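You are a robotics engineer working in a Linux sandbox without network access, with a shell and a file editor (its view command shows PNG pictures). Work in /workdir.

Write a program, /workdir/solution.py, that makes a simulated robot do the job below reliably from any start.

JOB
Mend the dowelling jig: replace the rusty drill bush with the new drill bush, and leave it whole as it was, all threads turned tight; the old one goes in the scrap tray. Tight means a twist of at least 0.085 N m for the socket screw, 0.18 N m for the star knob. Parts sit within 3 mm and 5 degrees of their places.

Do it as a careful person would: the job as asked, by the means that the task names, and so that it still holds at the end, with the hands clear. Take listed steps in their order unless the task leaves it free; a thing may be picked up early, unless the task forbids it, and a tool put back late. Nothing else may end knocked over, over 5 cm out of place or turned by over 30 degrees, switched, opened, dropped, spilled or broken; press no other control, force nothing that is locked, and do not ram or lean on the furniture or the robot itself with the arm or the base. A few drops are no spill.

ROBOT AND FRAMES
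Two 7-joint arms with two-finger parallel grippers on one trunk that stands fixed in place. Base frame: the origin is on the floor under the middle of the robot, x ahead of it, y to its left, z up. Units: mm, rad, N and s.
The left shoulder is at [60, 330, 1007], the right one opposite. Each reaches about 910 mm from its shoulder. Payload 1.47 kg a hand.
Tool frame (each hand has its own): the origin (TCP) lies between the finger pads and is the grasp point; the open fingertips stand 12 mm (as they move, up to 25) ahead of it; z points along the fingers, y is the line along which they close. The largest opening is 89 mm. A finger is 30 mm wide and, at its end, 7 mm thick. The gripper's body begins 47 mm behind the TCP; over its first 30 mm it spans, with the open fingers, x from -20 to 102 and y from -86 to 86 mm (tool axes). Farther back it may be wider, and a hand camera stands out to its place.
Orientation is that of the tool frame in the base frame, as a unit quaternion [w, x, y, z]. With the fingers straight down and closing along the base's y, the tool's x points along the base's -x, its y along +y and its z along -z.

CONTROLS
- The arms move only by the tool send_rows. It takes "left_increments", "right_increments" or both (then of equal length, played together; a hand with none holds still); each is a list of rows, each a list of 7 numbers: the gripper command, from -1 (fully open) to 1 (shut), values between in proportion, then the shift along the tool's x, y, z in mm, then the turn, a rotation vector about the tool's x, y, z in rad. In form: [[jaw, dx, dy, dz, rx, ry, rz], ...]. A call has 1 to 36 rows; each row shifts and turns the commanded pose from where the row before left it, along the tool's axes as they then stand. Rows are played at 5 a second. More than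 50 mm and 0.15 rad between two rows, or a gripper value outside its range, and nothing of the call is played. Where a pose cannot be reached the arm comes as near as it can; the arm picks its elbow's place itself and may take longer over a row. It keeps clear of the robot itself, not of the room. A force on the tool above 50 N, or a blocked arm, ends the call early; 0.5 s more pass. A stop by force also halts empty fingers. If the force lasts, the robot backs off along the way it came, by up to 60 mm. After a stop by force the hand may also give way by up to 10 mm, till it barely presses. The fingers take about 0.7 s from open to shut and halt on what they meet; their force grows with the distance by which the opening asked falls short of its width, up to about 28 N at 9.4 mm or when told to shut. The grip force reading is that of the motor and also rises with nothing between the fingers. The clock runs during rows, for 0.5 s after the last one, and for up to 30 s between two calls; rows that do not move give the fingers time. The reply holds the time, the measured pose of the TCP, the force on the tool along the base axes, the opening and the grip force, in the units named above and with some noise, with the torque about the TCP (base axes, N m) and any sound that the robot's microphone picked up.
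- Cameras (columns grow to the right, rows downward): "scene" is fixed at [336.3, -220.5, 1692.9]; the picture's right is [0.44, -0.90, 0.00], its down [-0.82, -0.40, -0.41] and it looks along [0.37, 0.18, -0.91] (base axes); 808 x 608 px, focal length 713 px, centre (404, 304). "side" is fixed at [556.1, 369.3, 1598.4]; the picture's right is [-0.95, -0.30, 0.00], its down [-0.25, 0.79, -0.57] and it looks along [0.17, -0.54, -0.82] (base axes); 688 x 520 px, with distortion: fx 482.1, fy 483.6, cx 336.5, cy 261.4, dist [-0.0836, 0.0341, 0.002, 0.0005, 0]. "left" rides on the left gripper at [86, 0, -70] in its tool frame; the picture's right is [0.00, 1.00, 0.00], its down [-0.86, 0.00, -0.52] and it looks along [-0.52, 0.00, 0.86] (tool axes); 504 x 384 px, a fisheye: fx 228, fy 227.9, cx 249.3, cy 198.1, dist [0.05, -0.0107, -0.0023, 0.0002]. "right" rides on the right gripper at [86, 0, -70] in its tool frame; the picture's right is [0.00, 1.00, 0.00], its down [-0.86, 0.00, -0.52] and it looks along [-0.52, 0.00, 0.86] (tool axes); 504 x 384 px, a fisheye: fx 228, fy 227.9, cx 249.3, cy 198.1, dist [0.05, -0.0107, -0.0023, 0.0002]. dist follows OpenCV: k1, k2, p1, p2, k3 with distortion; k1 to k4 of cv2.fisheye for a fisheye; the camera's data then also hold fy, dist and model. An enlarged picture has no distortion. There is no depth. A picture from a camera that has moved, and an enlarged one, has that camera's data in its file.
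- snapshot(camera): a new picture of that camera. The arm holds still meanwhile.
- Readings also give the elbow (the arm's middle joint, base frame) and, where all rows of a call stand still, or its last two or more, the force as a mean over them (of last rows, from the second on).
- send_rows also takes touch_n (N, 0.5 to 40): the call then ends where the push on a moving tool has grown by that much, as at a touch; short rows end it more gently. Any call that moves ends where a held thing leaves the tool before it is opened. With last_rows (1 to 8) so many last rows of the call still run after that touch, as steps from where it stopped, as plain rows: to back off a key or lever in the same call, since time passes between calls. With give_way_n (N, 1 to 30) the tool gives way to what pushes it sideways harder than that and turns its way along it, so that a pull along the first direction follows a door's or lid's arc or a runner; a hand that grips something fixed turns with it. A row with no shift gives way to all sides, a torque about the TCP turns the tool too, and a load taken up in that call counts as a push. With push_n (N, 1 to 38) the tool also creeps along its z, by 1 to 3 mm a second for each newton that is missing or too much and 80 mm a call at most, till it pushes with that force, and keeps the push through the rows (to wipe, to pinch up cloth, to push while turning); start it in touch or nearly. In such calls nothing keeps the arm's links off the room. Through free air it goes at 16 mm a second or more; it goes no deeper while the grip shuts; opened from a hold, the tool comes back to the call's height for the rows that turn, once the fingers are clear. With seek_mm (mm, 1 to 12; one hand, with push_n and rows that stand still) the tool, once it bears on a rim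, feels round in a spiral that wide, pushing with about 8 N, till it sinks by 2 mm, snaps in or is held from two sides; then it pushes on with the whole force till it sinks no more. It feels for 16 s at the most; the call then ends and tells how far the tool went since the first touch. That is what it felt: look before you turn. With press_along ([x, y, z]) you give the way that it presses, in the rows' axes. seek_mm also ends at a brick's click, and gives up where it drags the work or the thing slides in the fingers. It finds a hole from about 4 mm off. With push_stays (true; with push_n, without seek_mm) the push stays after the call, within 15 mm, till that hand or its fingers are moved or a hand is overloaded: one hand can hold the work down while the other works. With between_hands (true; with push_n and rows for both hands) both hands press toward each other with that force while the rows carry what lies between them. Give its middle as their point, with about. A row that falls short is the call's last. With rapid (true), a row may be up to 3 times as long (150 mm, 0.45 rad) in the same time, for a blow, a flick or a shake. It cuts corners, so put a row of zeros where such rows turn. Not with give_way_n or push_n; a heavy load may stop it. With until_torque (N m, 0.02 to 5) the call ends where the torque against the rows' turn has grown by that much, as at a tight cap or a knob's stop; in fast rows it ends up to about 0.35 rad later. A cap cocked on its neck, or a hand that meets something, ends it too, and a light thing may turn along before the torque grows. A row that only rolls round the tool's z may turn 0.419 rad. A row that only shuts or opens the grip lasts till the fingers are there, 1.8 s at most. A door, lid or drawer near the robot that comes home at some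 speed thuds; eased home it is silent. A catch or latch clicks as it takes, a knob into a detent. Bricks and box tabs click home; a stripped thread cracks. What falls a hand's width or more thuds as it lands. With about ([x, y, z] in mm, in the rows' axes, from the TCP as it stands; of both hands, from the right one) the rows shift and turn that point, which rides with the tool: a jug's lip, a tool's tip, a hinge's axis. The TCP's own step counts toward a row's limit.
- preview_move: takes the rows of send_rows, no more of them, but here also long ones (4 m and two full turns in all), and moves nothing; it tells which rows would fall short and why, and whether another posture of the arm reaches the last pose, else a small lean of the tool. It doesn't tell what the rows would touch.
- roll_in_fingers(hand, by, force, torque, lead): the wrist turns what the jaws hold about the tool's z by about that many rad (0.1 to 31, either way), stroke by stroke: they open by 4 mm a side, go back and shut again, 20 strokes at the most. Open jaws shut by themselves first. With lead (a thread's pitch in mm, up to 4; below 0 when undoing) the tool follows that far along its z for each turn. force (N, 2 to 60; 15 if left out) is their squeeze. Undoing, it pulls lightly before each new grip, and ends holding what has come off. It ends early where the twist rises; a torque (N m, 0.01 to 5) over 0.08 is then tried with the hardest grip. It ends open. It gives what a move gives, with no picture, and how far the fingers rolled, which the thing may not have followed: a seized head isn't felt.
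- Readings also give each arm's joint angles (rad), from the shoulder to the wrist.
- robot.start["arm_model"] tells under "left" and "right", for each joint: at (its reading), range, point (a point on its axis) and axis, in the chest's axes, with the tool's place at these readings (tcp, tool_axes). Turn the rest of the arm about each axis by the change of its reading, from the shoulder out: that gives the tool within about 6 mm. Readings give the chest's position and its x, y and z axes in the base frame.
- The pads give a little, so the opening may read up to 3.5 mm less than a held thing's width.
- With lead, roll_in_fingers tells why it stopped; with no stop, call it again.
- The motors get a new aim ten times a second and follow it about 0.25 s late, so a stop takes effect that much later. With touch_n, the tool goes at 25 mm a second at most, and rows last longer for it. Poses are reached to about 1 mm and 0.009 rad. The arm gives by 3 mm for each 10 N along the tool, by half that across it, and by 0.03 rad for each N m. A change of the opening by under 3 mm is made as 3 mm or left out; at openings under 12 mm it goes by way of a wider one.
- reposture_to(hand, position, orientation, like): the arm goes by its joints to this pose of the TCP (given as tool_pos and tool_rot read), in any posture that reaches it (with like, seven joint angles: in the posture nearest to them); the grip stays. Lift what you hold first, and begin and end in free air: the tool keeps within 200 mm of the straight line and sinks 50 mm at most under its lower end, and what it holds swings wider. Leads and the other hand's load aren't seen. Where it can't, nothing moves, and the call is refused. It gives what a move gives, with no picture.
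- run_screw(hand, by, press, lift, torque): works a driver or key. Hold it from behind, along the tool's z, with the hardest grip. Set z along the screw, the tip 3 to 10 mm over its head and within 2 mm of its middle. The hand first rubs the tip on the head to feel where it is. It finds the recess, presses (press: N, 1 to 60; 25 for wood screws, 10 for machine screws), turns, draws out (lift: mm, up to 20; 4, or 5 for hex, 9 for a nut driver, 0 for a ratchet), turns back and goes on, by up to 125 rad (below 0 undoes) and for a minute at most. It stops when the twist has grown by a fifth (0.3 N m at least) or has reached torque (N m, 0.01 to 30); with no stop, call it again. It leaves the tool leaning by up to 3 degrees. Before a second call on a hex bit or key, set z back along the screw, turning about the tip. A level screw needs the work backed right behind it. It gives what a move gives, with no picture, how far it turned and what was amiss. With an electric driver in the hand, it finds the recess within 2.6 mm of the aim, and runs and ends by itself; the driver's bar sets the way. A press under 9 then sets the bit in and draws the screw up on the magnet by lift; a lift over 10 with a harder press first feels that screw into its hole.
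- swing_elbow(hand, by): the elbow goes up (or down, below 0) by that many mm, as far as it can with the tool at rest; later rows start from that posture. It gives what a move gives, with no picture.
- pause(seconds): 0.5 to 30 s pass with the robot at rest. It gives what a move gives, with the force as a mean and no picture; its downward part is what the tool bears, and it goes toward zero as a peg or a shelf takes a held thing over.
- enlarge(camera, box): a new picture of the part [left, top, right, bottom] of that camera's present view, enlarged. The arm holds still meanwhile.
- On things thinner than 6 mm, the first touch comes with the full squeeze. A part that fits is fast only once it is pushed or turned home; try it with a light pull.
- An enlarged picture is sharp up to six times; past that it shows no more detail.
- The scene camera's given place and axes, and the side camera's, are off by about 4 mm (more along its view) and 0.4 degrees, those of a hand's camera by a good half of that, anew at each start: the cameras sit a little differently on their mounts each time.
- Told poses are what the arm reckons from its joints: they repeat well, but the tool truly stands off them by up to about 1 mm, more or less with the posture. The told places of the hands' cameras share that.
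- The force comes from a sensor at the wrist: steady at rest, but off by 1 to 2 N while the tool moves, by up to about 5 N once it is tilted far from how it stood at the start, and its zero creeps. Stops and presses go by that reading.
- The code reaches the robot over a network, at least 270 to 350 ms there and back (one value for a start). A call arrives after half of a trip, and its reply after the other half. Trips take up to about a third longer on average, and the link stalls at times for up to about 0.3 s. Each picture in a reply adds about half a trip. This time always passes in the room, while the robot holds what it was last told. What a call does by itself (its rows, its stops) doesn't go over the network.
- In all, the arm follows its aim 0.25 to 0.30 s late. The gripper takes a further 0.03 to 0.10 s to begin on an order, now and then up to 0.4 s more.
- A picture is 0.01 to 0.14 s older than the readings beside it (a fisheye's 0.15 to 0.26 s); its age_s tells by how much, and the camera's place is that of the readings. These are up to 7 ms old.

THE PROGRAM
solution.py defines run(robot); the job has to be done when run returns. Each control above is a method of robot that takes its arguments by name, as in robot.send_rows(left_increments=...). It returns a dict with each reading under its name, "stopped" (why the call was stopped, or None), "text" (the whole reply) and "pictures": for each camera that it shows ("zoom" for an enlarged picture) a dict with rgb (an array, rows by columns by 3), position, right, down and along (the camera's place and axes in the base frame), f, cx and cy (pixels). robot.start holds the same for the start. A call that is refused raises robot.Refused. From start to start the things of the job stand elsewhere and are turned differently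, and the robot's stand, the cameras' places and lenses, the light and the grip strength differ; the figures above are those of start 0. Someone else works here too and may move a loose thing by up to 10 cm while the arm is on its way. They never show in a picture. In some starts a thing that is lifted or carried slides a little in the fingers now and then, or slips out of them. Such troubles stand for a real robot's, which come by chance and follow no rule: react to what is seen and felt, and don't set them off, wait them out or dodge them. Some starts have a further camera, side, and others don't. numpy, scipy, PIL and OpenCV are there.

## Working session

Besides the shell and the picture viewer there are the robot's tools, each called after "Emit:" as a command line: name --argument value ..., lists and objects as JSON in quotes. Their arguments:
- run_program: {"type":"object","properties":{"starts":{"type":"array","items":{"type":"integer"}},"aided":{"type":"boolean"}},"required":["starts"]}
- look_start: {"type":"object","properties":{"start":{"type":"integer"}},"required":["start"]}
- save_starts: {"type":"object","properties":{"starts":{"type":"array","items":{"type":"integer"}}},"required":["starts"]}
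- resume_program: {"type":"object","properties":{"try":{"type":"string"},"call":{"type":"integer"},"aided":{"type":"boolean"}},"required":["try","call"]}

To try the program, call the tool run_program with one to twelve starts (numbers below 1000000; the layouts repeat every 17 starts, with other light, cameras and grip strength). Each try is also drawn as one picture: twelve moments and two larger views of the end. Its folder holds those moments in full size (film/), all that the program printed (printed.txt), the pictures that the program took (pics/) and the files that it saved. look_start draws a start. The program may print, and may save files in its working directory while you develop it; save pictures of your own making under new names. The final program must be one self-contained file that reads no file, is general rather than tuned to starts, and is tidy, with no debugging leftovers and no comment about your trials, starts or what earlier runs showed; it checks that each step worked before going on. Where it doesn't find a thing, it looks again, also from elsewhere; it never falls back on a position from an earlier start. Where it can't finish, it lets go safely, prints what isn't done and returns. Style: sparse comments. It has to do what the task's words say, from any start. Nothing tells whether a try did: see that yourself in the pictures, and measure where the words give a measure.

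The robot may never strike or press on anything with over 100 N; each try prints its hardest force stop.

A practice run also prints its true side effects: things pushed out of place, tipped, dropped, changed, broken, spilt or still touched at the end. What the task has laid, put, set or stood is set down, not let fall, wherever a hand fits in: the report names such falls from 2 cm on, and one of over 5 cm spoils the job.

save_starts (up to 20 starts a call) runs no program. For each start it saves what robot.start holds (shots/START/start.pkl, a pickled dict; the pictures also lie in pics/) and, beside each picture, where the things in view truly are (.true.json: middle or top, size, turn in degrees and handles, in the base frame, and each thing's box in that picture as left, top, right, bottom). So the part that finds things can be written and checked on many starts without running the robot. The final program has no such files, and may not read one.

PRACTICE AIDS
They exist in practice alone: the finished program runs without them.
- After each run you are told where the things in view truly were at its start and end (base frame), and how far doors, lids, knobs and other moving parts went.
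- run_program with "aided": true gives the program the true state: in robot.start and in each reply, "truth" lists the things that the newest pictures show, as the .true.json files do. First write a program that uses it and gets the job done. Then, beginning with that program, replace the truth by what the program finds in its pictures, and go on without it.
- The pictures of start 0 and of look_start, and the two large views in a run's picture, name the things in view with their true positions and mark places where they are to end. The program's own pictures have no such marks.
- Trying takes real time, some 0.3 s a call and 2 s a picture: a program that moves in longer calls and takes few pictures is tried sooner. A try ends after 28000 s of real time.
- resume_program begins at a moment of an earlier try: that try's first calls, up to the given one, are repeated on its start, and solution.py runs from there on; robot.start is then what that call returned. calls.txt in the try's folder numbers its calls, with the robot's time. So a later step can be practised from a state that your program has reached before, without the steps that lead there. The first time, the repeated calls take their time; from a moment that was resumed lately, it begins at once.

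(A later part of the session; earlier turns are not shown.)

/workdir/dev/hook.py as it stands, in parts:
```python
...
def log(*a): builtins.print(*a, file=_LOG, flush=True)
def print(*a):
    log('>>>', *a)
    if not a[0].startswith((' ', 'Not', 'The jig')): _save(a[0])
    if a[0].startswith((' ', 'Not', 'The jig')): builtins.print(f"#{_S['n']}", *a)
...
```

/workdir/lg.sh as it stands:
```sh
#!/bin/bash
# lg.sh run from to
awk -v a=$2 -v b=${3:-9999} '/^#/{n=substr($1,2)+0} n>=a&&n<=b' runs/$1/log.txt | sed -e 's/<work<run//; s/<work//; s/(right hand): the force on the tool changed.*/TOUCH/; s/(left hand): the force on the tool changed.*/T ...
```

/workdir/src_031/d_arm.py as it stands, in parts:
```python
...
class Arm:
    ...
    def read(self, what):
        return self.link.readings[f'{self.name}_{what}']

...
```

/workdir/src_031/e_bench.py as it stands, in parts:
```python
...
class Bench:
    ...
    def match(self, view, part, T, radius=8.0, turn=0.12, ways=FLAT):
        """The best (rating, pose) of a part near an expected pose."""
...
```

Emit:
run_program --starts '[100,101,102,103,104,105,106,107,108,109,110,111]'

```text
start 100: the program ran to its end; ended at 1488 s after 630 calls; force stops 0; side effects: none; picture: runs/032_start100/film.png
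truly, at the start (base frame, mm): dowelling jig body middle [634.0, -135.0, 782.0], turned -68.0 degrees; drill bush middle [613.0, -109.0, 779.0], turned -68.0 degrees; drill bush middle [755.0, 170.0, 769.0], turned -105.0 degrees; drill bush middle [636.0, -168.0, 779.0], turned -68.0 degrees; keeper plate middle [634.0, -135.0, 792.0], turned -68.0 degrees; stop bar middle [650.0, -129.0, 801.0], turned -68.0 degrees; socket screw middle [603.0, -86.0, 786.0], turned -68.0 degrees; socket screw middle [646.0, -192.0, 786.0], turned -68.0 degrees; star knob middle [650.0, -129.0, 820.0], turned -68.0 degrees; rusty drill bush middle [624.0, -139.0, 779.0], turned -68.0 degrees; scrap tray top [790.0, -350.0, 753.0], turned -90.0 degrees; tee handle hex key middle [633.0, -349.0, 810.0], turned -90.0 degrees; jig repair job board middle [705.0, -100.0, 767.0], turned -90.0 degrees
truly, at the end (base frame, mm): dowelling jig body middle [635.0, -136.0, 782.0], turned -67.0 degrees; drill bush middle [614.0, -110.0, 779.0], turned -69.0 degrees; drill bush middle [626.0, -139.0, 779.0], turned -147.0 degrees; drill bush middle [638.0, -169.0, 779.0], turned -69.0 degrees; keeper plate middle [635.0, -136.0, 792.0], turned -67.0 degrees; stop bar middle [650.0, -129.0, 801.0], turned -67.0 degrees; socket screw middle [604.0, -87.0, 786.0], turned -35.0 degrees; socket screw middle [648.0, -192.0, 786.0], turned 110.0 degrees; star knob middle [651.0, -129.0, 820.0], turned 3.0 degrees; rusty drill bush middle [791.0, -349.0, 773.0], turned 61.0 degrees; scrap tray top [791.0, -349.0, 753.0], turned -90.0 degrees; tee handle hex key middle [636.0, -350.0, 810.0], turned -90.0 degrees; buffing cloth middle [728.0, -659.0, 759.0], its own corners [[616.0, -683.0,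 741.0], [723.0, -680.0, 741.0], [851.0, -581.0, 741.0], [709.0, -714.0, 762.0]], 20% lying open; scrap tray middle [791.0, -349.0, 760.0], turned -90.0 degrees
#630 The jig is mended.

start 101: the program ran to its end; ended at 1421 s after 628 calls; force stops 0; side effects: none; picture: runs/032_start101/film.png
truly, at the start (base frame, mm): dowelling jig body middle [648.0, -202.0, 782.0], turned -91.0 degrees; drill bush middle [639.0, -170.0, 779.0], turned -91.0 degrees; drill bush middle [778.0, 136.0, 760.0], turned -104.0 degrees; drill bush middle [637.0, -234.0, 779.0], turned -91.0 degrees; keeper plate middle [648.0, -202.0, 792.0], turned -91.0 degrees; stop bar middle [665.0, -202.0, 801.0], turned -91.0 degrees; socket screw middle [639.0, -145.0, 786.0], turned -91.0 degrees; socket screw middle [636.0, -259.0, 786.0], turned -91.0 degrees; star knob middle [665.0, -202.0, 820.0], turned -91.0 degrees; rusty drill bush middle [638.0, -202.0, 779.0], turned -91.0 degrees; scrap tray top [790.0, -450.0, 753.0], turned -90.0 degrees; tee handle hex key middle [633.0, -449.0, 810.0], turned -90.0 degrees; jig repair job board middle [705.0, -200.0, 767.0], turned -90.0 degrees; scrap tray middle [790.0, -450.0, 760.0], turned -90.0 degrees
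truly, at the end (base frame, mm): dowelling jig body middle [650.0, -204.0, 782.0], turned -89.0 degrees; drill bush middle [639.0, -173.0, 779.0], turned -87.0 degrees; drill bush middle [640.0, -204.0, 779.0], turned -129.0 degrees; drill bush middle [640.0, -236.0, 779.0], turned -89.0 degrees; keeper plate middle [649.0, -204.0, 792.0], turned -90.0 degrees; stop bar middle [666.0, -204.0, 801.0], turned -90.0 degrees; socket screw middle [639.0, -147.0, 786.0], turned -51.0 degrees; socket screw middle [641.0, -261.0, 786.0], turned 56.0 degrees; star knob middle [667.0, -204.0, 820.0], turned -55.0 degrees; rusty drill bush middle [776.0, -450.0, 773.0], turned 103.0 degrees; scrap tray top [791.0, -450.0, 753.0], turned -90.0 degrees; tee handle hex key middle [634.0, -449.0, 810.0], turned -91.0 degrees; scrap tray middle [791.0, -450.0, 760.0], turned -90.0 degrees; buffing cloth middle [728.0, -759.0, 759.0], its own corners [[616.0, -783.0, 741.0], [723.0, -780.0, 741.0], [851.0, -681.0, 741.0], [709.0, -814.0, 762.0]], 20% lying open; jig repair job board middle [706.0, -200.0, 767.0], turned -90.0 degrees
#40   the new bush left the fingers
#628 The jig is mended.

start 102: the program ran to its end; ended at 1347 s after 562 calls; force stops 0; side effects: none; picture: runs/032_start102/film.png
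truly, at the start (base frame, mm): dowelling jig body middle [637.0, -106.0, 782.0], turned -43.0 degrees; drill bush middle [607.0, -91.0, 779.0], turned -43.0 degrees; drill bush middle [662.0, 167.0, 769.0], turned -64.0 degrees; drill bush middle [654.0, -135.0, 779.0], turned -43.0 degrees; keeper plate middle [637.0, -106.0, 792.0], turned -43.0 degrees; stop bar middle [649.0, -93.0, 801.0], turned -43.0 degrees; socket screw middle [589.0, -74.0, 786.0], turned -43.0 degrees; socket screw middle [672.0, -152.0, 786.0], turned -43.0 degrees; star knob middle [649.0, -93.0, 820.0], turned -43.0 degrees; rusty drill bush middle [630.0, -113.0, 779.0], turned -43.0 degrees; scrap tray top [790.0, -350.0, 753.0], turned -90.0 degrees; tee handle hex key middle [633.0, -349.0, 810.0], turned -90.0 degrees; jig repair job board middle [705.0, -100.0, 767.0], turned -90.0 degrees; scrap tray middle [790.0, -350.0, 760.0], turned -90.0 degrees
truly, at the end (base frame, mm): dowelling jig body middle [636.0, -106.0, 782.0], turned -45.0 degrees; drill bush middle [607.0, -90.0, 779.0], turned -45.0 degrees; drill bush middle [629.0, -113.0, 779.0], turned -79.0 degrees; drill bush middle [652.0, -135.0, 779.0], turned -45.0 degrees; keeper plate middle [636.0, -106.0, 792.0], turned -45.0 degrees; stop bar middle [649.0, -94.0, 801.0], turned -45.0 degrees; socket screw middle [589.0, -73.0, 786.0], turned 21.0 degrees; socket screw middle [670.0, -153.0, 786.0], turned 148.0 degrees; star knob middle [648.0, -94.0, 820.0], turned 3.0 degrees; rusty drill bush middle [791.0, -350.0, 773.0], turned 74.0 degrees; scrap tray top [790.0, -350.0, 753.0], turned -90.0 degrees; tee handle hex key middle [637.0, -350.0, 810.0], turned -90.0 degrees; buffing cloth middle [728.0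, -659.0, 759.0], its own corners [[616.0, -683.0, 741.0], [723.0, -680.0, 741.0], [851.0, -581.0, 741.0], [709.0, -714.0, 762.0]], 20% lying open; scrap tray middle [790.0, -350.0, 760.0], turned -90.0 degrees
#562 The jig is mended.

start 103: the program ran to its end; ended at 1356 s after 571 calls; force stops 0; side effects: none; picture: runs/032_start103/film.png
truly, at the start (base frame, mm): dowelling jig body middle [619.0, -166.0, 782.0], turned -105.0 degrees; drill bush middle [618.0, -133.0, 779.0], turned -105.0 degrees; drill bush middle [832.0, 131.0, 769.0], turned 174.0 degrees; drill bush middle [601.0, -194.0, 779.0], turned -105.0 degrees; keeper plate middle [619.0, -166.0, 792.0], turned -105.0 degrees; stop bar middle [636.0, -171.0, 801.0], turned -105.0 degrees; socket screw middle [625.0, -109.0, 786.0], turned -105.0 degrees; socket screw middle [594.0, -218.0, 786.0], turned -105.0 degrees; star knob middle [636.0, -171.0, 820.0], turned -105.0 degrees; rusty drill bush middle [610.0, -163.0, 779.0], turned -105.0 degrees; scrap tray top [790.0, -350.0, 753.0], turned -90.0 degrees; tee handle hex key middle [633.0, -349.0, 810.0], turned -90.0 degrees; jig repair job board middle [705.0, -100.0, 767.0], turned -90.0 degrees
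truly, at the end (base frame, mm): dowelling jig body middle [614.0, -163.0, 782.0], turned -106.0 degrees; drill bush middle [613.0, -129.0, 779.0], turned -104.0 degrees; drill bush middle [605.0, -159.0, 779.0], turned 118.0 degrees; drill bush middle [595.0, -190.0, 779.0], turned -108.0 degrees; keeper plate middle [614.0, -162.0, 792.0], turned -106.0 degrees; stop bar middle [630.0, -167.0, 801.0], turned -106.0 degrees; socket screw middle [620.0, -105.0, 786.0], turned -100.0 degrees; socket screw middle [589.0, -215.0, 786.0], turned 53.0 degrees; star knob middle [630.0, -167.0, 820.0], turned 9.0 degrees; rusty drill bush middle [791.0, -350.0, 773.0], turned -147.0 degrees; scrap tray top [790.0, -350.0, 753.0], turned -90.0 degrees; tee handle hex key middle [633.0, -348.0, 810.0], turned -90.0 degrees; buffing cloth middle [728.0, -659.0, 759.0], its own corners [[616.0, -683.0, 741.0], [723.0, -680.0, 741.0], [851.0, -581.0, 741.0], [709.0, -714.0, 762.0]], 20% lying open; scrap tray middle [790.0, -350.0, 760.0], turned -90.0 degrees
#82   the star knob left the fingers
#571 The jig is mended.

start 104: the program ran to its end; ended at 1337 s after 562 calls; force stops 0; side effects: none; picture: runs/032_start104/film.png
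truly, at the start (base frame, mm): dowelling jig body middle [704.0, -205.0, 782.0], turned -40.0 degrees; drill bush middle [673.0, -192.0, 779.0], turned -40.0 degrees; drill bush middle [840.0, 148.0, 749.0], turned 22.0 degrees; drill bush middle [722.0, -233.0, 779.0], turned -40.0 degrees; keeper plate middle [704.0, -205.0, 792.0], turned -40.0 degrees; stop bar middle [715.0, -192.0, 801.0], turned -40.0 degrees; socket screw middle [654.0, -176.0, 786.0], turned -40.0 degrees; socket screw middle [741.0, -249.0, 786.0], turned -40.0 degrees; star knob middle [715.0, -192.0, 820.0], turned -40.0 degrees; rusty drill bush middle [698.0, -213.0, 779.0], turned -40.0 degrees; scrap tray top [790.0, -450.0, 753.0], turned -90.0 degrees; tee handle hex key middle [633.0, -449.0, 810.0], turned -90.0 degrees
truly, at the end (base frame, mm): dowelling jig body middle [702.0, -203.0, 782.0], turned -42.0 degrees; drill bush middle [672.0, -189.0, 779.0], turned -36.0 degrees; drill bush middle [696.0, -210.0, 779.0], turned -90.0 degrees; drill bush middle [719.0, -231.0, 779.0], turned -41.0 degrees; keeper plate middle [702.0, -203.0, 792.0], turned -42.0 degrees; stop bar middle [714.0, -190.0, 801.0], turned -42.0 degrees; socket screw middle [653.0, -172.0, 786.0], turned -66.0 degrees; socket screw middle [738.0, -248.0, 786.0], turned 63.0 degrees; star knob middle [714.0, -190.0, 820.0], turned 0.0 degrees; rusty drill bush middle [791.0, -449.0, 773.0], turned -46.0 degrees; scrap tray top [790.0, -450.0, 753.0], turned -90.0 degrees; tee handle hex key middle [635.0, -449.0, 810.0], turned -89.0 degrees; scrap tray middle [790.0, -450.0, 760.0], turned -90.0 degrees; buffing cloth middle [728.0, -759.0, 759.0], its own corners [[616.0, -783.0, 741.0], [723.0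, -780.0, 741.0], [851.0, -681.0, 741.0], [709.0, -814.0, 762.0]], 20% lying open; jig repair job board middle [705.0, -200.0, 767.0], turned -90.0 degrees
#562 The jig is mended.

start 105: the program ran to its end; ended at 1362 s after 560 calls; force stops 0; side effects: none; picture: runs/032_start105/film.png
truly, at the start (base frame, mm): dowelling jig body middle [656.0, -158.0, 782.0], turned -147.0 degrees; drill bush middle [678.0, -132.0, 779.0], turned -147.0 degrees; drill bush middle [743.0, 171.0, 769.0], turned -42.0 degrees; drill bush middle [624.0, -167.0, 779.0], turned -147.0 degrees; keeper plate middle [656.0, -158.0, 792.0], turned -147.0 degrees; stop bar middle [665.0, -172.0, 801.0], turned -147.0 degrees; socket screw middle [699.0, -119.0, 786.0], turned -147.0 degrees; socket screw middle [603.0, -180.0, 786.0], turned -147.0 degrees; star knob middle [665.0, -172.0, 820.0], turned -147.0 degrees; rusty drill bush middle [651.0, -149.0, 779.0], turned -147.0 degrees; scrap tray top [790.0, -350.0, 753.0], turned -90.0 degrees; tee handle hex key middle [633.0, -349.0, 810.0], turned -90.0 degrees; jig repair job board middle [705.0, -100.0, 767.0], turned -90.0 degrees
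truly, at the end (base frame, mm): dowelling jig body middle [654.0, -160.0, 782.0], turned -147.0 degrees; drill bush middle [675.0, -134.0, 779.0], turned -148.0 degrees; drill bush middle [648.0, -151.0, 779.0], turned -132.0 degrees; drill bush middle [621.0, -169.0, 779.0], turned -147.0 degrees; keeper plate middle [654.0, -160.0, 792.0], turned -147.0 degrees; stop bar middle [663.0, -174.0, 801.0], turned -147.0 degrees; socket screw middle [696.0, -120.0, 786.0], turned -80.0 degrees; socket screw middle [600.0, -182.0, 786.0], turned -24.0 degrees; star knob middle [663.0, -174.0, 820.0], turned -125.0 degrees; rusty drill bush middle [791.0, -349.0, 773.0], turned -105.0 degrees; scrap tray top [790.0, -350.0, 753.0], turned -90.0 degrees; tee handle hex key middle [634.0, -350.0, 810.0], turned -90.0 degrees; buffing cloth middle [728.0, -659.0, 759.0], its own corners [[616.0, -683.0, 741.0], [723.0, -680.0, 741.0], [851.0, -581.0, 741.0], [709.0, -714.0, 762.0]], 20% lying open; scrap tray middle [790.0, -350.0, 760.0], turned -90.0 degrees
#217   the rusty bush left the fingers
#560 The jig is mended.

start 106: the program ran to its end; ended at 1334 s after 557 calls; force stops 0; side effects: none; picture: runs/032_start106/film.png
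truly, at the start (base frame, mm): dowelling jig body middle [663.0, -128.0, 782.0], turned -135.0 degrees; drill bush middle [679.0, -98.0, 779.0], turned -135.0 degrees; drill bush middle [782.0, 184.0, 760.0], turned -19.0 degrees; drill bush middle [634.0, -143.0, 779.0], turned -135.0 degrees; keeper plate middle [664.0, -128.0, 792.0], turned -135.0 degrees; stop bar middle [675.0, -140.0, 801.0], turned -135.0 degrees; socket screw middle [697.0, -81.0, 786.0], turned -135.0 degrees; socket screw middle [616.0, -161.0, 786.0], turned -135.0 degrees; star knob middle [675.0, -140.0, 820.0], turned -135.0 degrees; rusty drill bush middle [656.0, -121.0, 779.0], turned -135.0 degrees; scrap tray top [790.0, -400.0, 753.0], turned -90.0 degrees; tee handle hex key middle [633.0, -399.0, 810.0], turned -90.0 degrees; scrap tray middle [790.0, -400.0, 760.0], turned -90.0 degrees; jig repair job board middle [705.0, -150.0, 767.0], turned -90.0 degrees
truly, at the end (base frame, mm): dowelling jig body middle [662.0, -131.0, 782.0], turned -137.0 degrees; drill bush middle [678.0, -103.0, 779.0], turned -136.0 degrees; drill bush middle [655.0, -124.0, 779.0], turned -93.0 degrees; drill bush middle [632.0, -146.0, 779.0], turned -137.0 degrees; keeper plate middle [662.0, -131.0, 792.0], turned -137.0 degrees; stop bar middle [674.0, -144.0, 801.0], turned -137.0 degrees; socket screw middle [697.0, -85.0, 786.0], turned -91.0 degrees; socket screw middle [613.0, -163.0, 786.0], turned -28.0 degrees; star knob middle [673.0, -144.0, 820.0], turned -51.0 degrees; rusty drill bush middle [790.0, -399.0, 773.0], turned 104.0 degrees; scrap tray top [790.0, -400.0, 753.0], turned -90.0 degrees; tee handle hex key middle [637.0, -398.0, 810.0], turned -90.0 degrees;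 buffing cloth middle [728.0, -709.0, 759.0], its own corners [[616.0, -733.0, 741.0], [723.0, -730.0, 741.0], [851.0, -631.0, 741.0], [709.0, -764.0, 762.0]], 20% lying open; scrap tray middle [790.0, -400.0, 760.0], turned -90.0 degrees
#557 The jig is mended.

start 107: the program ran to its end; ended at 1403 s after 597 calls; force stops 0; side effects: none; picture: runs/032_start107/film.png
truly, at the start (base frame, mm): dowelling jig body middle [723.0, -186.0, 782.0], turned -93.0 degrees; drill bush middle [715.0, -153.0, 779.0], turned -93.0 degrees; drill bush middle [797.0, 78.0, 769.0], turned -74.0 degrees; drill bush middle [712.0, -217.0, 779.0], turned -93.0 degrees; keeper plate middle [724.0, -186.0, 792.0], turned -93.0 degrees; stop bar middle [741.0, -187.0, 801.0], turned -93.0 degrees; socket screw middle [717.0, -128.0, 786.0], turned -93.0 degrees; socket screw middle [710.0, -242.0, 786.0], turned -93.0 degrees; star knob middle [740.0, -187.0, 820.0], turned -93.0 degrees; rusty drill bush middle [713.0, -185.0, 779.0], turned -93.0 degrees; scrap tray top [840.0, -450.0, 753.0], turned -90.0 degrees; tee handle hex key middle [683.0, -449.0, 810.0], turned -90.0 degrees
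truly, at the end (base frame, mm): dowelling jig body middle [707.0, -190.0, 782.0], turned -91.0 degrees; drill bush middle [697.0, -159.0, 779.0], turned -90.0 degrees; drill bush middle [697.0, -190.0, 779.0], turned -98.0 degrees; drill bush middle [696.0, -222.0, 779.0], turned -92.0 degrees; keeper plate middle [707.0, -190.0, 792.0], turned -90.0 degrees; stop bar middle [724.0, -190.0, 801.0], turned -90.0 degrees; socket screw middle [698.0, -133.0, 786.0], turned -20.0 degrees; socket screw middle [696.0, -247.0, 786.0], turned -105.0 degrees; star knob middle [724.0, -191.0, 820.0], turned -67.0 degrees; rusty drill bush middle [842.0, -450.0, 773.0], turned -164.0 degrees; scrap tray top [841.0, -450.0, 753.0], turned -90.0 degrees; tee handle hex key middle [686.0, -450.0, 810.0], turned -90.0 degrees; scrap tray middle [841.0, -450.0, 760.0], turned -90.0 degrees; buffing cloth middle [778.0, -759.0, 759.0], its own corners [[666.0, -783.0, 741.0], [773.0, -780.0, 741.0], [901.0, -681.0, 741.0], [759.0, -814.0, 762.0]], 20% lying open; jig repair job board middle [756.0, -200.0, 767.0], turned -90.0 degrees
#597 The jig is mended.

start 108: the program ran to its end; ended at 1568 s after 699 calls; force stops 0; side effects: none; picture: runs/032_start108/film.png
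truly, at the start (base frame, mm): dowelling jig body middle [634.0, -168.0, 782.0], turned -124.0 degrees; drill bush middle [643.0, -136.0, 779.0], turned -124.0 degrees; drill bush middle [826.0, 93.0, 769.0], turned 37.0 degrees; drill bush middle [607.0, -189.0, 779.0], turned -124.0 degrees; keeper plate middle [634.0, -168.0, 792.0], turned -124.0 degrees; stop bar middle [648.0, -177.0, 801.0], turned -124.0 degrees; socket screw middle [657.0, -115.0, 786.0], turned -124.0 degrees; socket screw middle [593.0, -209.0, 786.0], turned -124.0 degrees; star knob middle [648.0, -177.0, 820.0], turned -124.0 degrees; rusty drill bush middle [625.0, -162.0, 779.0], turned -124.0 degrees; scrap tray top [790.0, -450.0, 753.0], turned -90.0 degrees; tee handle hex key middle [633.0, -449.0, 810.0], turned -90.0 degrees; jig repair job board middle [705.0, -200.0, 767.0], turned -90.0 degrees
truly, at the end (base frame, mm): dowelling jig body middle [632.0, -170.0, 782.0], turned -124.0 degrees; drill bush middle [642.0, -138.0, 779.0], turned -121.0 degrees; drill bush middle [624.0, -164.0, 779.0], turned -14.0 degrees; drill bush middle [606.0, -191.0, 779.0], turned -124.0 degrees; keeper plate middle [633.0, -170.0, 792.0], turned -124.0 degrees; stop bar middle [647.0, -180.0, 801.0], turned -124.0 degrees; socket screw middle [656.0, -117.0, 786.0], turned -45.0 degrees; socket screw middle [592.0, -212.0, 786.0], turned -16.0 degrees; star knob middle [647.0, -180.0, 820.0], turned -83.0 degrees; rusty drill bush middle [790.0, -451.0, 773.0], turned 105.0 degrees; scrap tray top [790.0, -450.0, 753.0], turned -90.0 degrees; tee handle hex key middle [634.0, -451.0, 810.0], turned -90.0 degrees; scrap tray middle [790.0, -450.0, 760.0], turned -90.0 degrees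; buffing cloth middle [728.0, -759.0, 759.0], its own corners [[616.0, -783.0, 741.0], [723.0, -780.0, 741.0], [851.0, -681.0, 741.0], [709.0, -814.0, 762.0]], 20% lying open; jig repair job board middle [705.0, -200.0, 767.0], turned -90.0 degrees
#501   the key binds in the socket
#699 The jig is mended.

start 109: the program ran to its end; ended at 1458 s after 634 calls; force stops 0; side effects: none; picture: runs/032_start109/film.png
truly, at the start (base frame, mm): dowelling jig body middle [688.0, 12.0, 782.0], turned -76.0 degrees; drill bush middle [671.0, 41.0, 779.0], turned -76.0 degrees; drill bush middle [685.0, 138.0, 769.0], turned -2.0 degrees; drill bush middle [686.0, -21.0, 779.0], turned -76.0 degrees; keeper plate middle [688.0, 12.0, 792.0], turned -76.0 degrees; stop bar middle [705.0, 16.0, 801.0], turned -76.0 degrees; socket screw middle [665.0, 65.0, 786.0], turned -76.0 degrees; socket screw middle [692.0, -46.0, 786.0], turned -76.0 degrees; star knob middle [705.0, 16.0, 820.0], turned -76.0 degrees; rusty drill bush middle [679.0, 10.0, 779.0], turned -76.0 degrees; scrap tray top [790.0, -350.0, 753.0], turned -90.0 degrees; tee handle hex key middle [633.0, -349.0, 810.0], turned -90.0 degrees
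truly, at the end (base frame, mm): dowelling jig body middle [685.0, 8.0, 782.0], turned -77.0 degrees; drill bush middle [668.0, 37.0, 779.0], turned -74.0 degrees; drill bush middle [676.0, 6.0, 779.0], turned -39.0 degrees; drill bush middle [683.0, -25.0, 779.0], turned -78.0 degrees; keeper plate middle [685.0, 8.0, 792.0], turned -77.0 degrees; stop bar middle [701.0, 12.0, 801.0], turned -77.0 degrees; socket screw middle [662.0, 61.0, 786.0], turned -19.0 degrees; socket screw middle [689.0, -50.0, 786.0], turned 103.0 degrees; star knob middle [702.0, 12.0, 820.0], turned -49.0 degrees; rusty drill bush middle [790.0, -349.0, 773.0], turned -92.0 degrees; scrap tray top [790.0, -350.0, 753.0], turned -90.0 degrees; tee handle hex key middle [635.0, -350.0, 810.0], turned -90.0 degrees; buffing cloth middle [728.0, -659.0, 759.0], its own corners [[616.0, -683.0, 741.0], [723.0, -680.0, 741.0], [851.0, -581.0, 741.0], [709.0, -714.0, 762.0]], 20% lying open; scrap tray middle [790.0, -350.0, 760.0], turned -90.0 degrees
#47   the new bush left the fingers
#634 The jig is mended.

start 110: the program ran to its end; ended at 1410 s after 569 calls; force stops 0; side effects: none; picture: runs/032_start110/film.png
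truly, at the start (base frame, mm): dowelling jig body middle [648.0, 53.0, 782.0], turned -130.0 degrees; drill bush middle [660.0, 84.0, 779.0], turned -130.0 degrees; drill bush middle [766.0, 215.0, 769.0], turned -169.0 degrees; drill bush middle [619.0, 35.0, 779.0], turned -130.0 degrees; keeper plate middle [648.0, 53.0, 792.0], turned -130.0 degrees; stop bar middle [661.0, 43.0, 801.0], turned -130.0 degrees; socket screw middle [677.0, 103.0, 786.0], turned -130.0 degrees; socket screw middle [603.0, 16.0, 786.0], turned -130.0 degrees; star knob middle [661.0, 42.0, 820.0], turned -130.0 degrees; rusty drill bush middle [640.0, 60.0, 779.0], turned -130.0 degrees; scrap tray top [790.0, -350.0, 753.0], turned -90.0 degrees; tee handle hex key middle [636.0, -349.0, 810.0], turned -90.0 degrees; jig repair job board middle [705.0, -100.0, 767.0], turned -90.0 degrees
truly, at the end (base frame, mm): dowelling jig body middle [641.0, 35.0, 782.0], turned -127.0 degrees; drill bush middle [652.0, 66.0, 779.0], turned -127.0 degrees; drill bush middle [633.0, 41.0, 779.0], turned 108.0 degrees; drill bush middle [614.0, 16.0, 779.0], turned -128.0 degrees; keeper plate middle [641.0, 35.0, 792.0], turned -127.0 degrees; stop bar middle [655.0, 25.0, 801.0], turned -126.0 degrees; socket screw middle [668.0, 86.0, 786.0], turned -47.0 degrees; socket screw middle [599.0, -5.0, 786.0], turned -12.0 degrees; star knob middle [655.0, 25.0, 820.0], turned -69.0 degrees; rusty drill bush middle [790.0, -349.0, 773.0], turned 106.0 degrees; scrap tray top [790.0, -349.0, 753.0], turned -90.0 degrees; tee handle hex key middle [635.0, -350.0, 810.0], turned -90.0 degrees; buffing cloth middle [728.0, -659.0, 759.0], its own corners [[616.0, -683.0, 741.0], [723.0, -680.0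, 741.0], [851.0, -581.0, 741.0], [709.0, -714.0, 762.0]], 20% lying open; scrap tray middle [790.0, -349.0, 760.0], turned -90.0 degrees
#569 The jig is mended.

start 111: the program ran to its end; ended at 1376 s after 580 calls; force stops 0; side effects: none; picture: runs/032_start111/film.png
truly, at the start (base frame, mm): dowelling jig body middle [605.0, -185.0, 782.0], turned -95.0 degrees; drill bush middle [598.0, -152.0, 779.0], turned -95.0 degrees; drill bush middle [685.0, 147.0, 769.0], turned -123.0 degrees; drill bush middle [592.0, -216.0, 779.0], turned -95.0 degrees; keeper plate middle [605.0, -185.0, 792.0], turned -95.0 degrees; stop bar middle [622.0, -186.0, 801.0], turned -95.0 degrees; socket screw middle [600.0, -127.0, 786.0], turned -95.0 degrees; socket screw middle [589.0, -240.0, 786.0], turned -95.0 degrees; star knob middle [622.0, -186.0, 820.0], turned -95.0 degrees; rusty drill bush middle [595.0, -184.0, 779.0], turned -95.0 degrees; scrap tray top [790.0, -400.0, 753.0], turned -90.0 degrees; tee handle hex key middle [633.0, -399.0, 810.0], turned -90.0 degrees
truly, at the end (base frame, mm): dowelling jig body middle [605.0, -185.0, 782.0], turned -98.0 degrees; drill bush middle [600.0, -153.0, 779.0], turned -96.0 degrees; drill bush middle [595.0, -184.0, 779.0], turned -164.0 degrees; drill bush middle [591.0, -215.0, 779.0], turned -98.0 degrees; keeper plate middle [605.0, -185.0, 792.0], turned -98.0 degrees; stop bar middle [621.0, -187.0, 801.0], turned -98.0 degrees; socket screw middle [603.0, -128.0, 786.0], turned 1.0 degrees; socket screw middle [587.0, -241.0, 786.0], turned -74.0 degrees; star knob middle [622.0, -188.0, 820.0], turned -56.0 degrees; rusty drill bush middle [790.0, -400.0, 773.0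], turned -147.0 degrees; scrap tray top [790.0, -400.0, 753.0], turned -90.0 degrees; tee handle hex key middle [636.0, -400.0, 810.0], turned -90.0 degrees; buffing cloth middle [728.0, -709.0, 759.0], its own corners [[616.0, -733.0, 741.0], [723.0, -730.0, 741.0], [851.0, -631.0, 741.0], [709.0, -764.0, 762.0]], 20% lying open; scrap tray middle [790.0, -400.0, 760.0], turned -90.0 degrees
#580 The jig is mended.
```

```bash
cd /workdir; cat > tight.py <<'E'
import sys,glob,re
for d in sorted(glob.glob(f'runs/{sys.argv[1]}*')):
    step=None; peak={}; L=open(d+'/log.txt').read().split('\n'); low=[]
    for i,l in enumerate(L):
        if l.startswith('>>> ') and not l.startswith('>>>  '): step=l[4:]
        if 'roll<tighten' in l:
            m=re.match(r'\s+twist (\S+)',L[i+1]); peak[step]=float(m.group(1))
        if '!!' in l: low.append(l.strip()[:70])
    sc=[float(m.group(2)) for l in L for m in [re.match(r'\s+match\[\d+\] ([a-z ]+) (\d\.\d\d)',l)] if m]
    print(d[5:],list(peak.values()),'match min',sorted(sc)[:4],set(low))
E
python3 tight.py 032; W=200 ./lg.sh 032_start108 470 560 | grep -v settled | cut -c1-175
```

```text
032_start100 [0.191, 0.141, 0.261] match min [0.76, 0.77, 0.83, 0.84] set()
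032_start101 [0.171, 0.15, 0.271] match min [0.41, 0.63, 0.84, 0.84] set()
032_start102 [0.211, 0.15, 0.27] match min [0.79, 0.8, 0.83, 0.85] set()
032_start103 [0.161, 0.14, 0.261] match min [0.42, 0.83, 0.84, 0.85] set()
032_start104 [0.251, 0.14, 0.3] match min [0.29, 0.82, 0.82, 0.85] set()
032_start105 [0.16, 0.14, 0.261] match min [0.81, 0.81, 0.83, 0.84] set()
032_start106 [0.211, 0.141, 0.281] match min [0.79, 0.82, 0.83, 0.86] set()
032_start107 [0.23, 0.16, 0.261] match min [0.69, 0.77, 0.81, 0.84] set()
032_start108 [0.141, 0.141, 0.34] match min [0.81, 0.84, 0.85, 0.86] set()
032_start109 [0.208, 0.14, 0.342] match min [0.8, 0.8, 0.83, 0.84] set()
032_start110 [0.24, 0.141, 0.321] match min [0.82, 0.83, 0.85, 0.85] set()
032_start111 [0.311, 0.14, 0.271] match min [0.82, 0.86, 0.87, 0.87] set()
#470 1133s r settle<hover<enter<socket x1 p[ 654.3 -116.5 908.9] tilt1.9 r -1.78 w20.0 F[-1.1 -1.3 -6.1] Tz-0.04 
 twist -0.040 load [ 0.7 -2.9 -6.8] depth -2.30 miss [-0.83 0.38]
#471 1136s r touch<enter<socket<tighten x9 {'touch_n': 2} p[ 654.2 -115.7 907.3] tilt1.9 r -1.78 w20.0 F[-0.6 -0.2 0. ] Tz0.0 row 8 TOUCH
 twist 0.038 load [0.5 1.1 6.1] depth -0.70 miss [-0.03 1.2 ]
#472 1138s r roll<enter<socket<tighten x13 {'push_n': 4, 'until_torque': 0.04} p[ 654. -115.4 906.8] tilt2.0 r -1.47 w20.0 F[-0.1 0.1 0.3] Tz0.0 row 6 (right hand): the torque
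 twist 0.037 load [1. 1.4 6.4] depth -0.21 miss [0.66 1.6 ]
#473 1140s r roll<enter<socket<tighten x4 {'push_n': 4} p[ 654.2 -115.5 906.8] tilt2.0 r -1.59 w20.0 F[-1.3 -0.3 4.7] Tz-0.02 
 twist 0.019 load [-0.2 1. 10.8] depth -0.21 miss [0.22 1.53]
#474 1142s r press<leave<enter<socket x5 {'push_n': 1} p[ 654. -115.5 907.5] tilt2.0 r -1.59 w20.0 F[-0.2 0.2 1. ] Tz-0.01 
 twist 0.027 load [0.9 1.5 7.1] depth -0.91 miss [0.4 1.53]
#475 1143s r leave<enter<socket<tighten x4 {'touch_n': 3} p[ 653.5 -115.5 908.5] tilt2.0 r -1.59 w20.0 F[-0. 0.3 -0.2] Tz-0.01 
 twist 0.027 load [1.1 1.6 5.9] depth -1.91 miss [0.55 1.08]
#476 enlarge right [224, 149, 275, 200] settle<hover<enter<socket
#477 1145s r settle<hover<enter<socket x1 p[ 655. -117.5 909.6] tilt1.3 r -1.60 w20.0 F[0.1 0.4 0.9] Tz0.0 
 twist 0.040 load [1.2 1.7 7. ] depth -3.00 miss [-0.67 1.19]
#478 enlarge right [224, 149, 275, 200] settle<hover<enter<socket
#479 1147s r settle<hover<enter<socket x1 p[ 654.6 -118. 909.5] tilt1.3 r -1.60 w20.0 F[0.8 1.7 0.3] Tz0.0 
 twist 0.040 load [1.9 3. 6.4] depth -2.90 miss [-0.74 1. ]
#480 enlarge right [224, 149, 275, 200] settle<hover<enter<socket
#481 1148s r settle<hover<enter<socket x1 p[ 654.6 -117.6 909.8] tilt1.3 r -1.60 w20.0 F[1.4 2.6 1.5] Tz0.0 
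 twist 0.040 load [2.5 3.9 7.6] depth -3.20 miss [-0.75 0.59]
#482 1150s r touch<enter<socket<tighten x10 {'touch_n': 2} p[ 654.8 -117.3 909.9] tilt1.2 r -1.60 w20.0 F[1.1 1.6 1.1] Tz0.0 row 3 TOUCH
 twist -0.000 load [-0.3 -1. -0.4] depth -3.30 miss [-0.43 0.28]
#483 1154s r roll<enter<socket<tighten x13 {'push_n': 4, 'until_torque': 0.04} p[ 655.7 -117.4 909.9] tilt1.1 r -0.45 w20.0 F[2.9 3.1 3.8] Tz0.01 
 twist 0.010 load [1.5 0.5 2.3] depth -3.30 miss [1.37 1.71]
#484 1156s r roll<enter<socket<tighten x8 p[ 655.2 -117.3 909.5] tilt0.9 r -1.50 w20.0 F[-0.1 3. 3.3] Tz0.0 
 twist -0.000 load [-1.5 0.4 1.8] depth -2.90 miss [0.07 0.45]
#485 enlarge right [224, 149, 275, 200] settle<hover<enter<socket
#486 1158s r settle<hover<enter<socket x1 p[ 654.8 -117.4 909.3] tilt0.9 r -1.50 w20.0 F[-0.1 3. 3.6] Tz0.0 
 twist -0.001 load [-1.5 0.4 2.1] depth -2.70 miss [0.05 0.34]
#487 enlarge right [224, 149, 275, 200] settle<hover<enter<socket
#488 1160s r touch<enter<socket<tighten x9 {'touch_n': 2} p[ 655. -117.2 908.9] tilt0.9 r -1.50 w20.0 F[0.1 2.6 1. ] Tz0.0 row 3 TOUCH
 twist 0.000 load [ 0.2 -0.4 -2.6] depth -2.30 miss [0.33 0.77]
#489 1164s r roll<enter<socket<tighten x13 {'push_n': 4, 'until_torque': 0.04} p[ 655.9 -117.7 906.8] tilt0.8 r -0.36 w20.0 F[-0.1 1.1 1. ] Tz0.02 row 13 (right hand): the tor
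 twist 0.021 load [ 0. -1.9 -2.6] depth -0.21 miss [1.93 1.05]
#490 1165s r roll<enter<socket<tighten x4 {'push_n': 4} p[ 656. -117.2 906.7] tilt1.0 r -0.49 w20.0 F[-1. 0.2 3.7] Tz-0.01 
 twist -0.010 load [-0.9 -2.8 0.1] depth -0.10 miss [1.68 1.3 ]
#491 1167s r press<leave<enter<socket x5 {'push_n': 1} p[ 655.9 -117.1 907.3] tilt1.0 r -0.49 w20.0 F[-0.2 0.5 0.8] Tz0.0 
 twist 0.000 load [-0.1 -2.5 -2.8] depth -0.70 miss [1.68 1.16]
#492 1169s r leave<enter<socket<tighten x4 {'touch_n': 3} p[ 656.1 -117.2 909. ] tilt1.0 r -0.49 w20.0 F[-0.1 0.3 -0.3] Tz0.0 
 twist 0.000 load [ 0. -2.7 -3.9] depth -2.40 miss [1.71 1.37]
#493 1171s r touch<leave<enter<socket x9 {'touch_n': 2} p[ 655.9 -117.1 906.6] tilt1.0 r -0.49 w20.0 F[-0.1 0.3 0.8] Tz0.0 row 6 TOUCH
 twist 0.000 load [ 0. -2.7 -2.8] depth -0.00 miss [1.69 1.16]
#494 1173s r leave<enter<socket<tighten x5 {'touch_n': 3} p[ 655.8 -117.1 909. ] tilt1.0 r -0.49 w20.0 F[-0.1 0.3 -0.4] Tz0.0 
 twist 0.000 load [-0. -2.7 -4. ] depth -2.40 miss [1.58 1.08]
#495 1175s r touch<leave<enter<socket x9 {'touch_n': 2} p[ 656. -117.1 906.7] tilt1.0 r -0.49 w20.0 F[-0.2 0.1 0.6] Tz0.0 row 6 TOUCH
 twist 0.000 load [-0.1 -2.9 -3. ] depth -0.10 miss [1.75 1.23]
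#496 1177s r leave<enter<socket<tighten x5 {'touch_n': 3} p[ 656.1 -117. 909.1] tilt1.0 r -0.49 w20.0 F[-0.1 0.2 -0.3] Tz0.0 
 twist 0.000 load [-0. -2.8 -3.9] depth -2.50 miss [1.85 1.24]
#497 1179s r touch<leave<enter<socket x9 {'touch_n': 2} p[ 655.9 -116.9 906.5] tilt1.0 r -0.49 w20.0 F[0. 0.3 0.4] Tz0.01 row 5 TOUCH
 twist 0.010 load [ 0.1 -2.7 -3.2] depth 0.10 miss [1.84 1.02]
#498 1181s r leave<enter<socket<tighten x5 {'touch_n': 3} p[ 655.9 -117.2 909.6] tilt1.0 r -0.49 w20.0 F[-0. 0.2 -0.2] Tz0.0 
 twist 0.000 load [ 0.1 -2.8 -3.8] depth -3.00 miss [1.56 1.22]
#499 1183s r touch<leave<enter<socket x10 {'touch_n': 2} p[ 655.9 -117. 906.7] tilt1.0 r -0.49 w20.0 F[-0.2 0.1 0.8] Tz0.0 row 6 TOUCH
 twist 0.000 load [-0.1 -2.9 -2.8] depth -0.10 miss [1.76 1.09]
#500 1185s r leave<enter<socket<tighten x5 {'touch_n': 3} p[ 655.8 -117.1 909.1] tilt1.0 r -0.49 w20.0 F[-0.1 0.2 -0.2] Tz0.0 
 twist 0.000 load [-0. -2.8 -3.8] depth -2.50 miss [1.58 1.08]
#501 1187s r touch<leave<enter<socket x9 {'touch_n': 2} p[ 655.8 -116.8 906.7] tilt1.0 r -0.49 w20.0 F[0. 0.2 0.7] Tz0.0 row 6 TOUCH
 twist 0.000 load [ 0.1 -2.8 -2.9] depth -0.10 miss [1.84 0.88]
>>> the key binds in the socket
#502 1188s r draw_out<recover<make_safe<mend x3 {'touch_n': 5} p[ 655.8 -117.1 917.2] tilt0.9 r -0.49 w20.0 F[ 0. 0.1 -0.1] Tz0.0 
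#503 enlarge right [225, 158, 275, 208] fit_tip<inspect<recover
 inspect[64] hex key 0.72 off [ 2.85 -0.01 107.56] moved [ 0.32 0.47 -0.01] turn [-0.3 0.2 0. ] c[ 656.3 -116.6 865.4] yaw -132.0 tilt 0.4 tip 0.88
#504 1204s r travel<go<gauge_key<return_key x20 {'touch_n': 8} p[ 625.4 -449.8 920.7] tilt1.1 r 1.35 w20.0 F[-0.1 0.3 -0.2] Tz0.0 
#505 enlarge right [225, 157, 276, 208] fit_tip<inspect<gauge_key
 inspect[65] hex key 0.76 off [ 2.81 0.06 107.57] moved [-0.05 0.06 0. ] turn [-0. -0. 0.] c[ 625.3 -450. 868.5] yaw 90.2 tilt 0.2 tip 0.90
#506 1206s r move<gauge_key<return_key<recover x1 p[ 625.5 -448.9 919. ] tilt1.6 r 1.35 w20.0 F[-0.1 0.3 -0.3] Tz0.01 
#507 1208s r feel<gauge_key<return_key<recover x13 {'touch_n': 2} p[ 625.8 -448.6 905.2] tilt1.0 r 1.35 w20.0 F[0. 0.2 0. ] Tz0.0 row 9 TOUCH
#508 1210s r move<gauge_key<return_key<recover x1 p[ 625.3 -449.4 916.8] tilt1.1 r 1.35 w20.0 F[-0.2 0.4 -0.6] Tz0.0 
#509 1212s r travel<go<aim<insert x2 {'touch_n': 8} p[ 636.4 -424. 920.7] tilt1.6 r 1.39 w20.0 F[-0.5 0.6 -0.7] Tz0.0 
#510 enlarge right [218, 100, 285, 168] measure<see<aim
 match[66] key block 1.00 moved 1.6 c[ 634.8 -450.2 771.5] yaw 0.2 tilt 0.0
#511 enlarge right [225, 155, 276, 206] fit_tip<inspect<aim
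 inspect[67] hex key 0.90 off [ 1.17 0.09 111.19] moved [-1.7 0.06 0.02] turn [-0. -1. 0.] c[ 636.3 -423.7 866. ] yaw 90.2 tilt 1.3 tip 0.93
#512 1216s r travel<aim<insert<seat x1 {'touch_n': 8} p[ 634.2 -450.1 915.1] tilt0.4 r 1.36 w20.0 F[-0.4 0.3 -0.3] Tz0.0 
#513 1217s r settle<aim<insert<seat x1 p[ 634.8 -449.4 914.8] tilt0.6 r 1.36 w20.0 F[ 0. 0.3 -0.4] Tz0.01 
#514 1218s r settle<aim<insert<seat x1 p[ 636.2 -450.5 915.8] tilt0.5 r 1.35 w20.0 F[-0.1 0.1 -0.3] Tz0.0 
#515 1219s r settle<aim<insert<seat x1 p[ 634.9 -449.5 915.7] tilt0.5 r 1.36 w20.0 F[-0.2 0.3 -0.3] Tz0.0 
#516 1220s r feel<aim<insert<seat x3 {'touch_n': 4.0} p[ 635.3 -449.5 907.5] tilt0.5 r 1.36 w20.0 F[-0.2 0.2 -0.3] Tz0.01 
#517 enlarge right [225, 149, 275, 200] settle<insert<seat<return_key
#518 1222s r settle<insert<seat<return_key x1 p[ 635.3 -450.7 908.8] tilt0.5 r 1.35 w20.0 F[-0.1 0.2 -0.4] Tz0.01 
#519 enlarge right [225, 149, 275, 200] settle<insert<seat<return_key
#520 1224s r settle<insert<seat<return_key x1 p[ 635.1 -449.6 908.2] tilt0.5 r 1.36 w20.0 F[-0.2 0.3 -0.4] Tz0.01 
#521 enlarge right [225, 149, 275, 200] settle<insert<seat<return_key
#522 1226s r settle<insert<seat<return_key x1 p[ 635.2 -450.8 908.1] tilt0.5 r 1.35 w20.0 F[-0.2 0.2 -0.2] Tz0.0 
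#523 1230s r insert<seat<return_key<recover x19 {'touch_n': 8} p[ 635.8 -449.3 865.4] tilt0.3 r 1.36 w20.0 F[-3. 1.5 6.1] Tz0.01 
#524 1232s r release<let_go<seat<return_key x1 p[ 635.8 -449.6 865.4] tilt0.4 r 1.36 w39.7 F[-0.2 0.2 0.4] Tz0.01 
#525 1234s r move<withdraw<let_go<seat x3 p[ 635.8 -450.3 901. ] tilt0.4 r 1.35 w39.7 F[-0.1 0.2 0.3] Tz0.0 
#526 1236s r travel<go<check_seated<return_key x3 p[ 634.4 -389.9 915.1] tilt0.3 r 1.36 w88.7 F[-0.2 0.1 0.3] Tz0.01 
#527 enlarge right [184, 33, 349, 198] measure<see<check_seated
 match[68] hex key 1.00 moved 0.9 c[ 635.6 -450.6 810. ] yaw 90.6 tilt 0.0
 plan hex key right w20 at [ 636. -451. 862.] slope 0 roll 1.35 -> [ 636. -451. 862.] slope 0 roll 1.35 0.0s
#528 1238s r travel<go<approach<take x3 p[ 635.6 -450.8 907.7] tilt0.2 r 1.36 w60.0 F[0.1 0. 0.1] Tz0.01 
#529 enlarge right [187, 143, 315, 271] measure<see<approach
 match[69] hex key 1.00 moved 0.7 c[ 635.3 -450.1 810. ] yaw 90.7 tilt 0.0
#530 1241s r move<approach<take<take_key x1 p[ 635.6 -449.4 894.8] tilt0.2 r 1.36 w40.0 F[0. 0.2 0.3] Tz0.01 
#531 1244s r feel<approach<take<take_key x9 {'touch_n': 4.0} p[ 635.3 -451. 862.2] tilt0.4 r 1.35 w40.0 F[-0.1 0.2 0.6] Tz0.0 
#532 1245s r shut<take<take_key<socket x1 p[ 635.1 -451. 862.4] tilt0.4 r 1.35 w20.0 F[-0.2 0.2 0.6] Tz0.0 
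#533 1247s r draw_out<take<take_key<socket x3 {'touch_n': 5} p[ 635.3 -450.5 873.6] tilt0.4 r 1.35 w20.0 F[-0.2 0.2 -0.2] Tz0.0 
#534 1248s r draw_out<take<take_key<socket x3 {'touch_n': 5} p[ 635.1 -450.3 884.6] tilt0.5 r 1.35 w20.0 F[ 0.2 -0.1 -0.2] Tz0.0 
#535 1250s r draw_out<take<take_key<socket x3 {'touch_n': 5} p[ 635.4 -451.1 895.9] tilt0.4 r 1.35 w20.0 F[-0.2 0.2 -0.2] Tz0.0 
#536 1251s r draw_out<take<take_key<socket x3 {'touch_n': 5} p[ 636.1 -451. 906.6] tilt0.3 r 1.35 w20.0 F[-0.2 0.2 -0.4] Tz0.0 
#537 1266s r travel<go<aim<socket x32 {'touch_n': 8} p[ 668.3 -135.7 926.7] tilt0.5 r -1.93 w20.0 F[-0.2 0. -0.4] Tz0.01 
#538 enlarge right [123, 76, 286, 238] measure<see<aim
 match[70] jig 0.95 moved 1.4 c[ 631.8 -169.7 782.5] yaw -123.9 tilt 0.0
#539 enlarge right [225, 160, 275, 210] fit_tip<inspect<aim
 inspect[71] hex key 0.89 off [ -0.11 -0.07 108.4 ] moved [ 0.07 0.07 -0. ] turn [-0. 0. 0.] c[ 668.8 -136.1 874.3] yaw -51.1 tilt 0.1 tip 0.92
#540 1270s r travel<aim<socket<tighten x3 {'touch_n': 8} p[ 659.7 -122.6 917.8] tilt0.5 r -1.91 w20.0 F[-0.3 0.5 -0.3] Tz0.01 
#541 1271s r feel<aim<socket<tighten x1 {'touch_n': 4.0} p[ 659.7 -122.2 915.6] tilt0.5 r -1.90 w20.0 F[-0.4 0.2 -0.3] Tz0.01 
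#542 enlarge right [225, 136, 275, 186] refine<socket<tighten
 refine[72] socket screw True 0.97 moved [0.25 0.31 0. ] c[ 655.8 -116.7 786. ] yaw -123.9 tilt 0.0
#543 1273s r settle<hover<socket<tighten x1 p[ 658.4 -114.4 910.4] tilt0.6 r -1.89 w20.0 F[-0.1 0.3 -0.2] Tz0.01 
 twist -0.000 load [0.3 0.1 0.1] depth -3.00 miss [-0.95 3.92]
#544 enlarge right [225, 152, 275, 202] settle<hover<socket<tighten
#545 1274s r settle<hover<socket<tighten x1 p[ 659.1 -113.3 910.1] tilt0.4 r -1.89 w20.0 F[-0.3 0.1 -0.5] Tz0.01 
 twist -0.000 load [ 0.1 -0.1 -0.2] depth -2.70 miss [-0.22 4.75]
#546 enlarge right [225, 152, 275, 202] settle<hover<socket<tighten
#547 1276s r settle<hover<socket<tighten x1 p[ 658.6 -113. 910.1] tilt0.5 r -1.89 w20.0 F[-0.5 0.1 -0.2] Tz0.01 
 twist 0.000 load [-0.1 -0.1 0.1] depth -2.70 miss [0.13 4.64]
#548 1278s r touch<socket<tighten x9 {'touch_n': 2} p[ 659. -112.9 907.4] tilt0.5 r -1.89 w20.0 F[-0.3 0.2 0.6] Tz0.01 row 5 TOUCH
 twist -0.000 load [0.2 0.1 0.8] depth -0.00 miss [-0.02 5.01]
#549 1279s r socket<tighten x2 p[ 658.8 -112.9 910.9] tilt0.5 r -1.89 w20.0 F[-0.4 0.1 -0.4] Tz0.01 
#550 enlarge right [225, 160, 275, 210] fit_tip<inspect<socket
 inspect[73] hex key 0.89 off [ -0.07 -0.04 108.4 ] moved [ 0.04 0.03 -0. ] turn [-0. 0. 0.] c[ 659.3 -113.6 858.3] yaw -51.7 tilt 0.1 tip 0.95
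#551 1281s r settle<hover<enter<socket x1 p[ 655. -116.3 909.4] tilt0.4 r -1.89 w20.0 F[-0.1 0.1 -0.4] Tz0.01 
 twist -0.000 load [0.3 0. 0. ] depth -2.00 miss [ 0.01 -0.3 ]
#552 enlarge right [225, 152, 275, 202] settle<hover<enter<socket
#553 1284s r touch<enter<socket<tighten x9 {'touch_n': 2} p[ 655.3 -116.3 906.2] tilt0.6 r -1.89 w20.0 F[ 0.5 -0.2 0. ] Tz0.02 row 7 TOUCH
 twist 0.010 load [ 0.6 -0.3 0.4] depth 1.20 miss [-0.63 -0.07]
#554 1286s r roll<enter<socket<tighten x13 {'push_n': 4, 'until_torque': 0.04} p[ 656. -115.8 903.8] tilt0.8 r -1.39 w20.0 F[-0.1 -0.2 1. ] Tz0.02 row 8 (right hand): the torq
 twist 0.010 load [ 0. -0.3 1.4] depth 3.59 miss [-0.68 -0.07]
#555 1288s r roll<enter<socket<tighten x4 {'push_n': 4} p[ 656.3 -116.1 903.8] tilt0.8 r -1.52 w20.0 F[-1.1 -0.3 3.1] Tz-0.01 
 twist -0.019 load [-1. -0.4 3.5] depth 3.59 miss [-0.91 0.02]
#556 1290s r press<enter<socket<tighten x5 {'push_n': 6} p[ 656.5 -116.1 903.8] tilt0.7 r -1.52 w20.0 F[-1.9 -0.4 5.4] Tz-0.01 
 twist -0.018 load [-1.8 -0.4 5.8] depth 3.59 miss [-0.81 0.08]
#557 1292s r roll<tighten<tighten x3 p[ 656.5 -116.3 903.8] tilt0.6 r -1.29 w20.0 F[-1.1 -0.9 5. ] Tz0.15 
 twist 0.141 load [-1. -1. 5.4] depth 3.60 miss [-0.75 0.25]
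#558 1293s r press<leave<tighten x5 {'push_n': 1} p[ 656.3 -116.3 903.8] tilt0.7 r -1.29 w20.0 F[-0.6 -0.3 1.1] Tz0.1 
 twist 0.090 load [-0.5 -0.4 1.5] depth 3.60 miss [-0.89 0.19]
#559 1295s r roll<leave<tighten x2 p[ 656.5 -116.1 904.5] tilt0.6 r -1.43 w20.0 F[-0.4 0.3 -0.1] Tz0.01 
 twist -0.000 load [-0.3 0.2 0.3] depth 2.90 miss [-0.64 0.25]
#560 1296s r give_way<leave<tighten x1 p[ 656.3 -116.1 904. ] tilt0.6 r -1.43 w20.0 F[-0.3 0.1 -0.2] Tz0.01 
 twist -0.000 load [-0.2 0. 0.2] depth 3.40 miss [-0.59 0.06]
```

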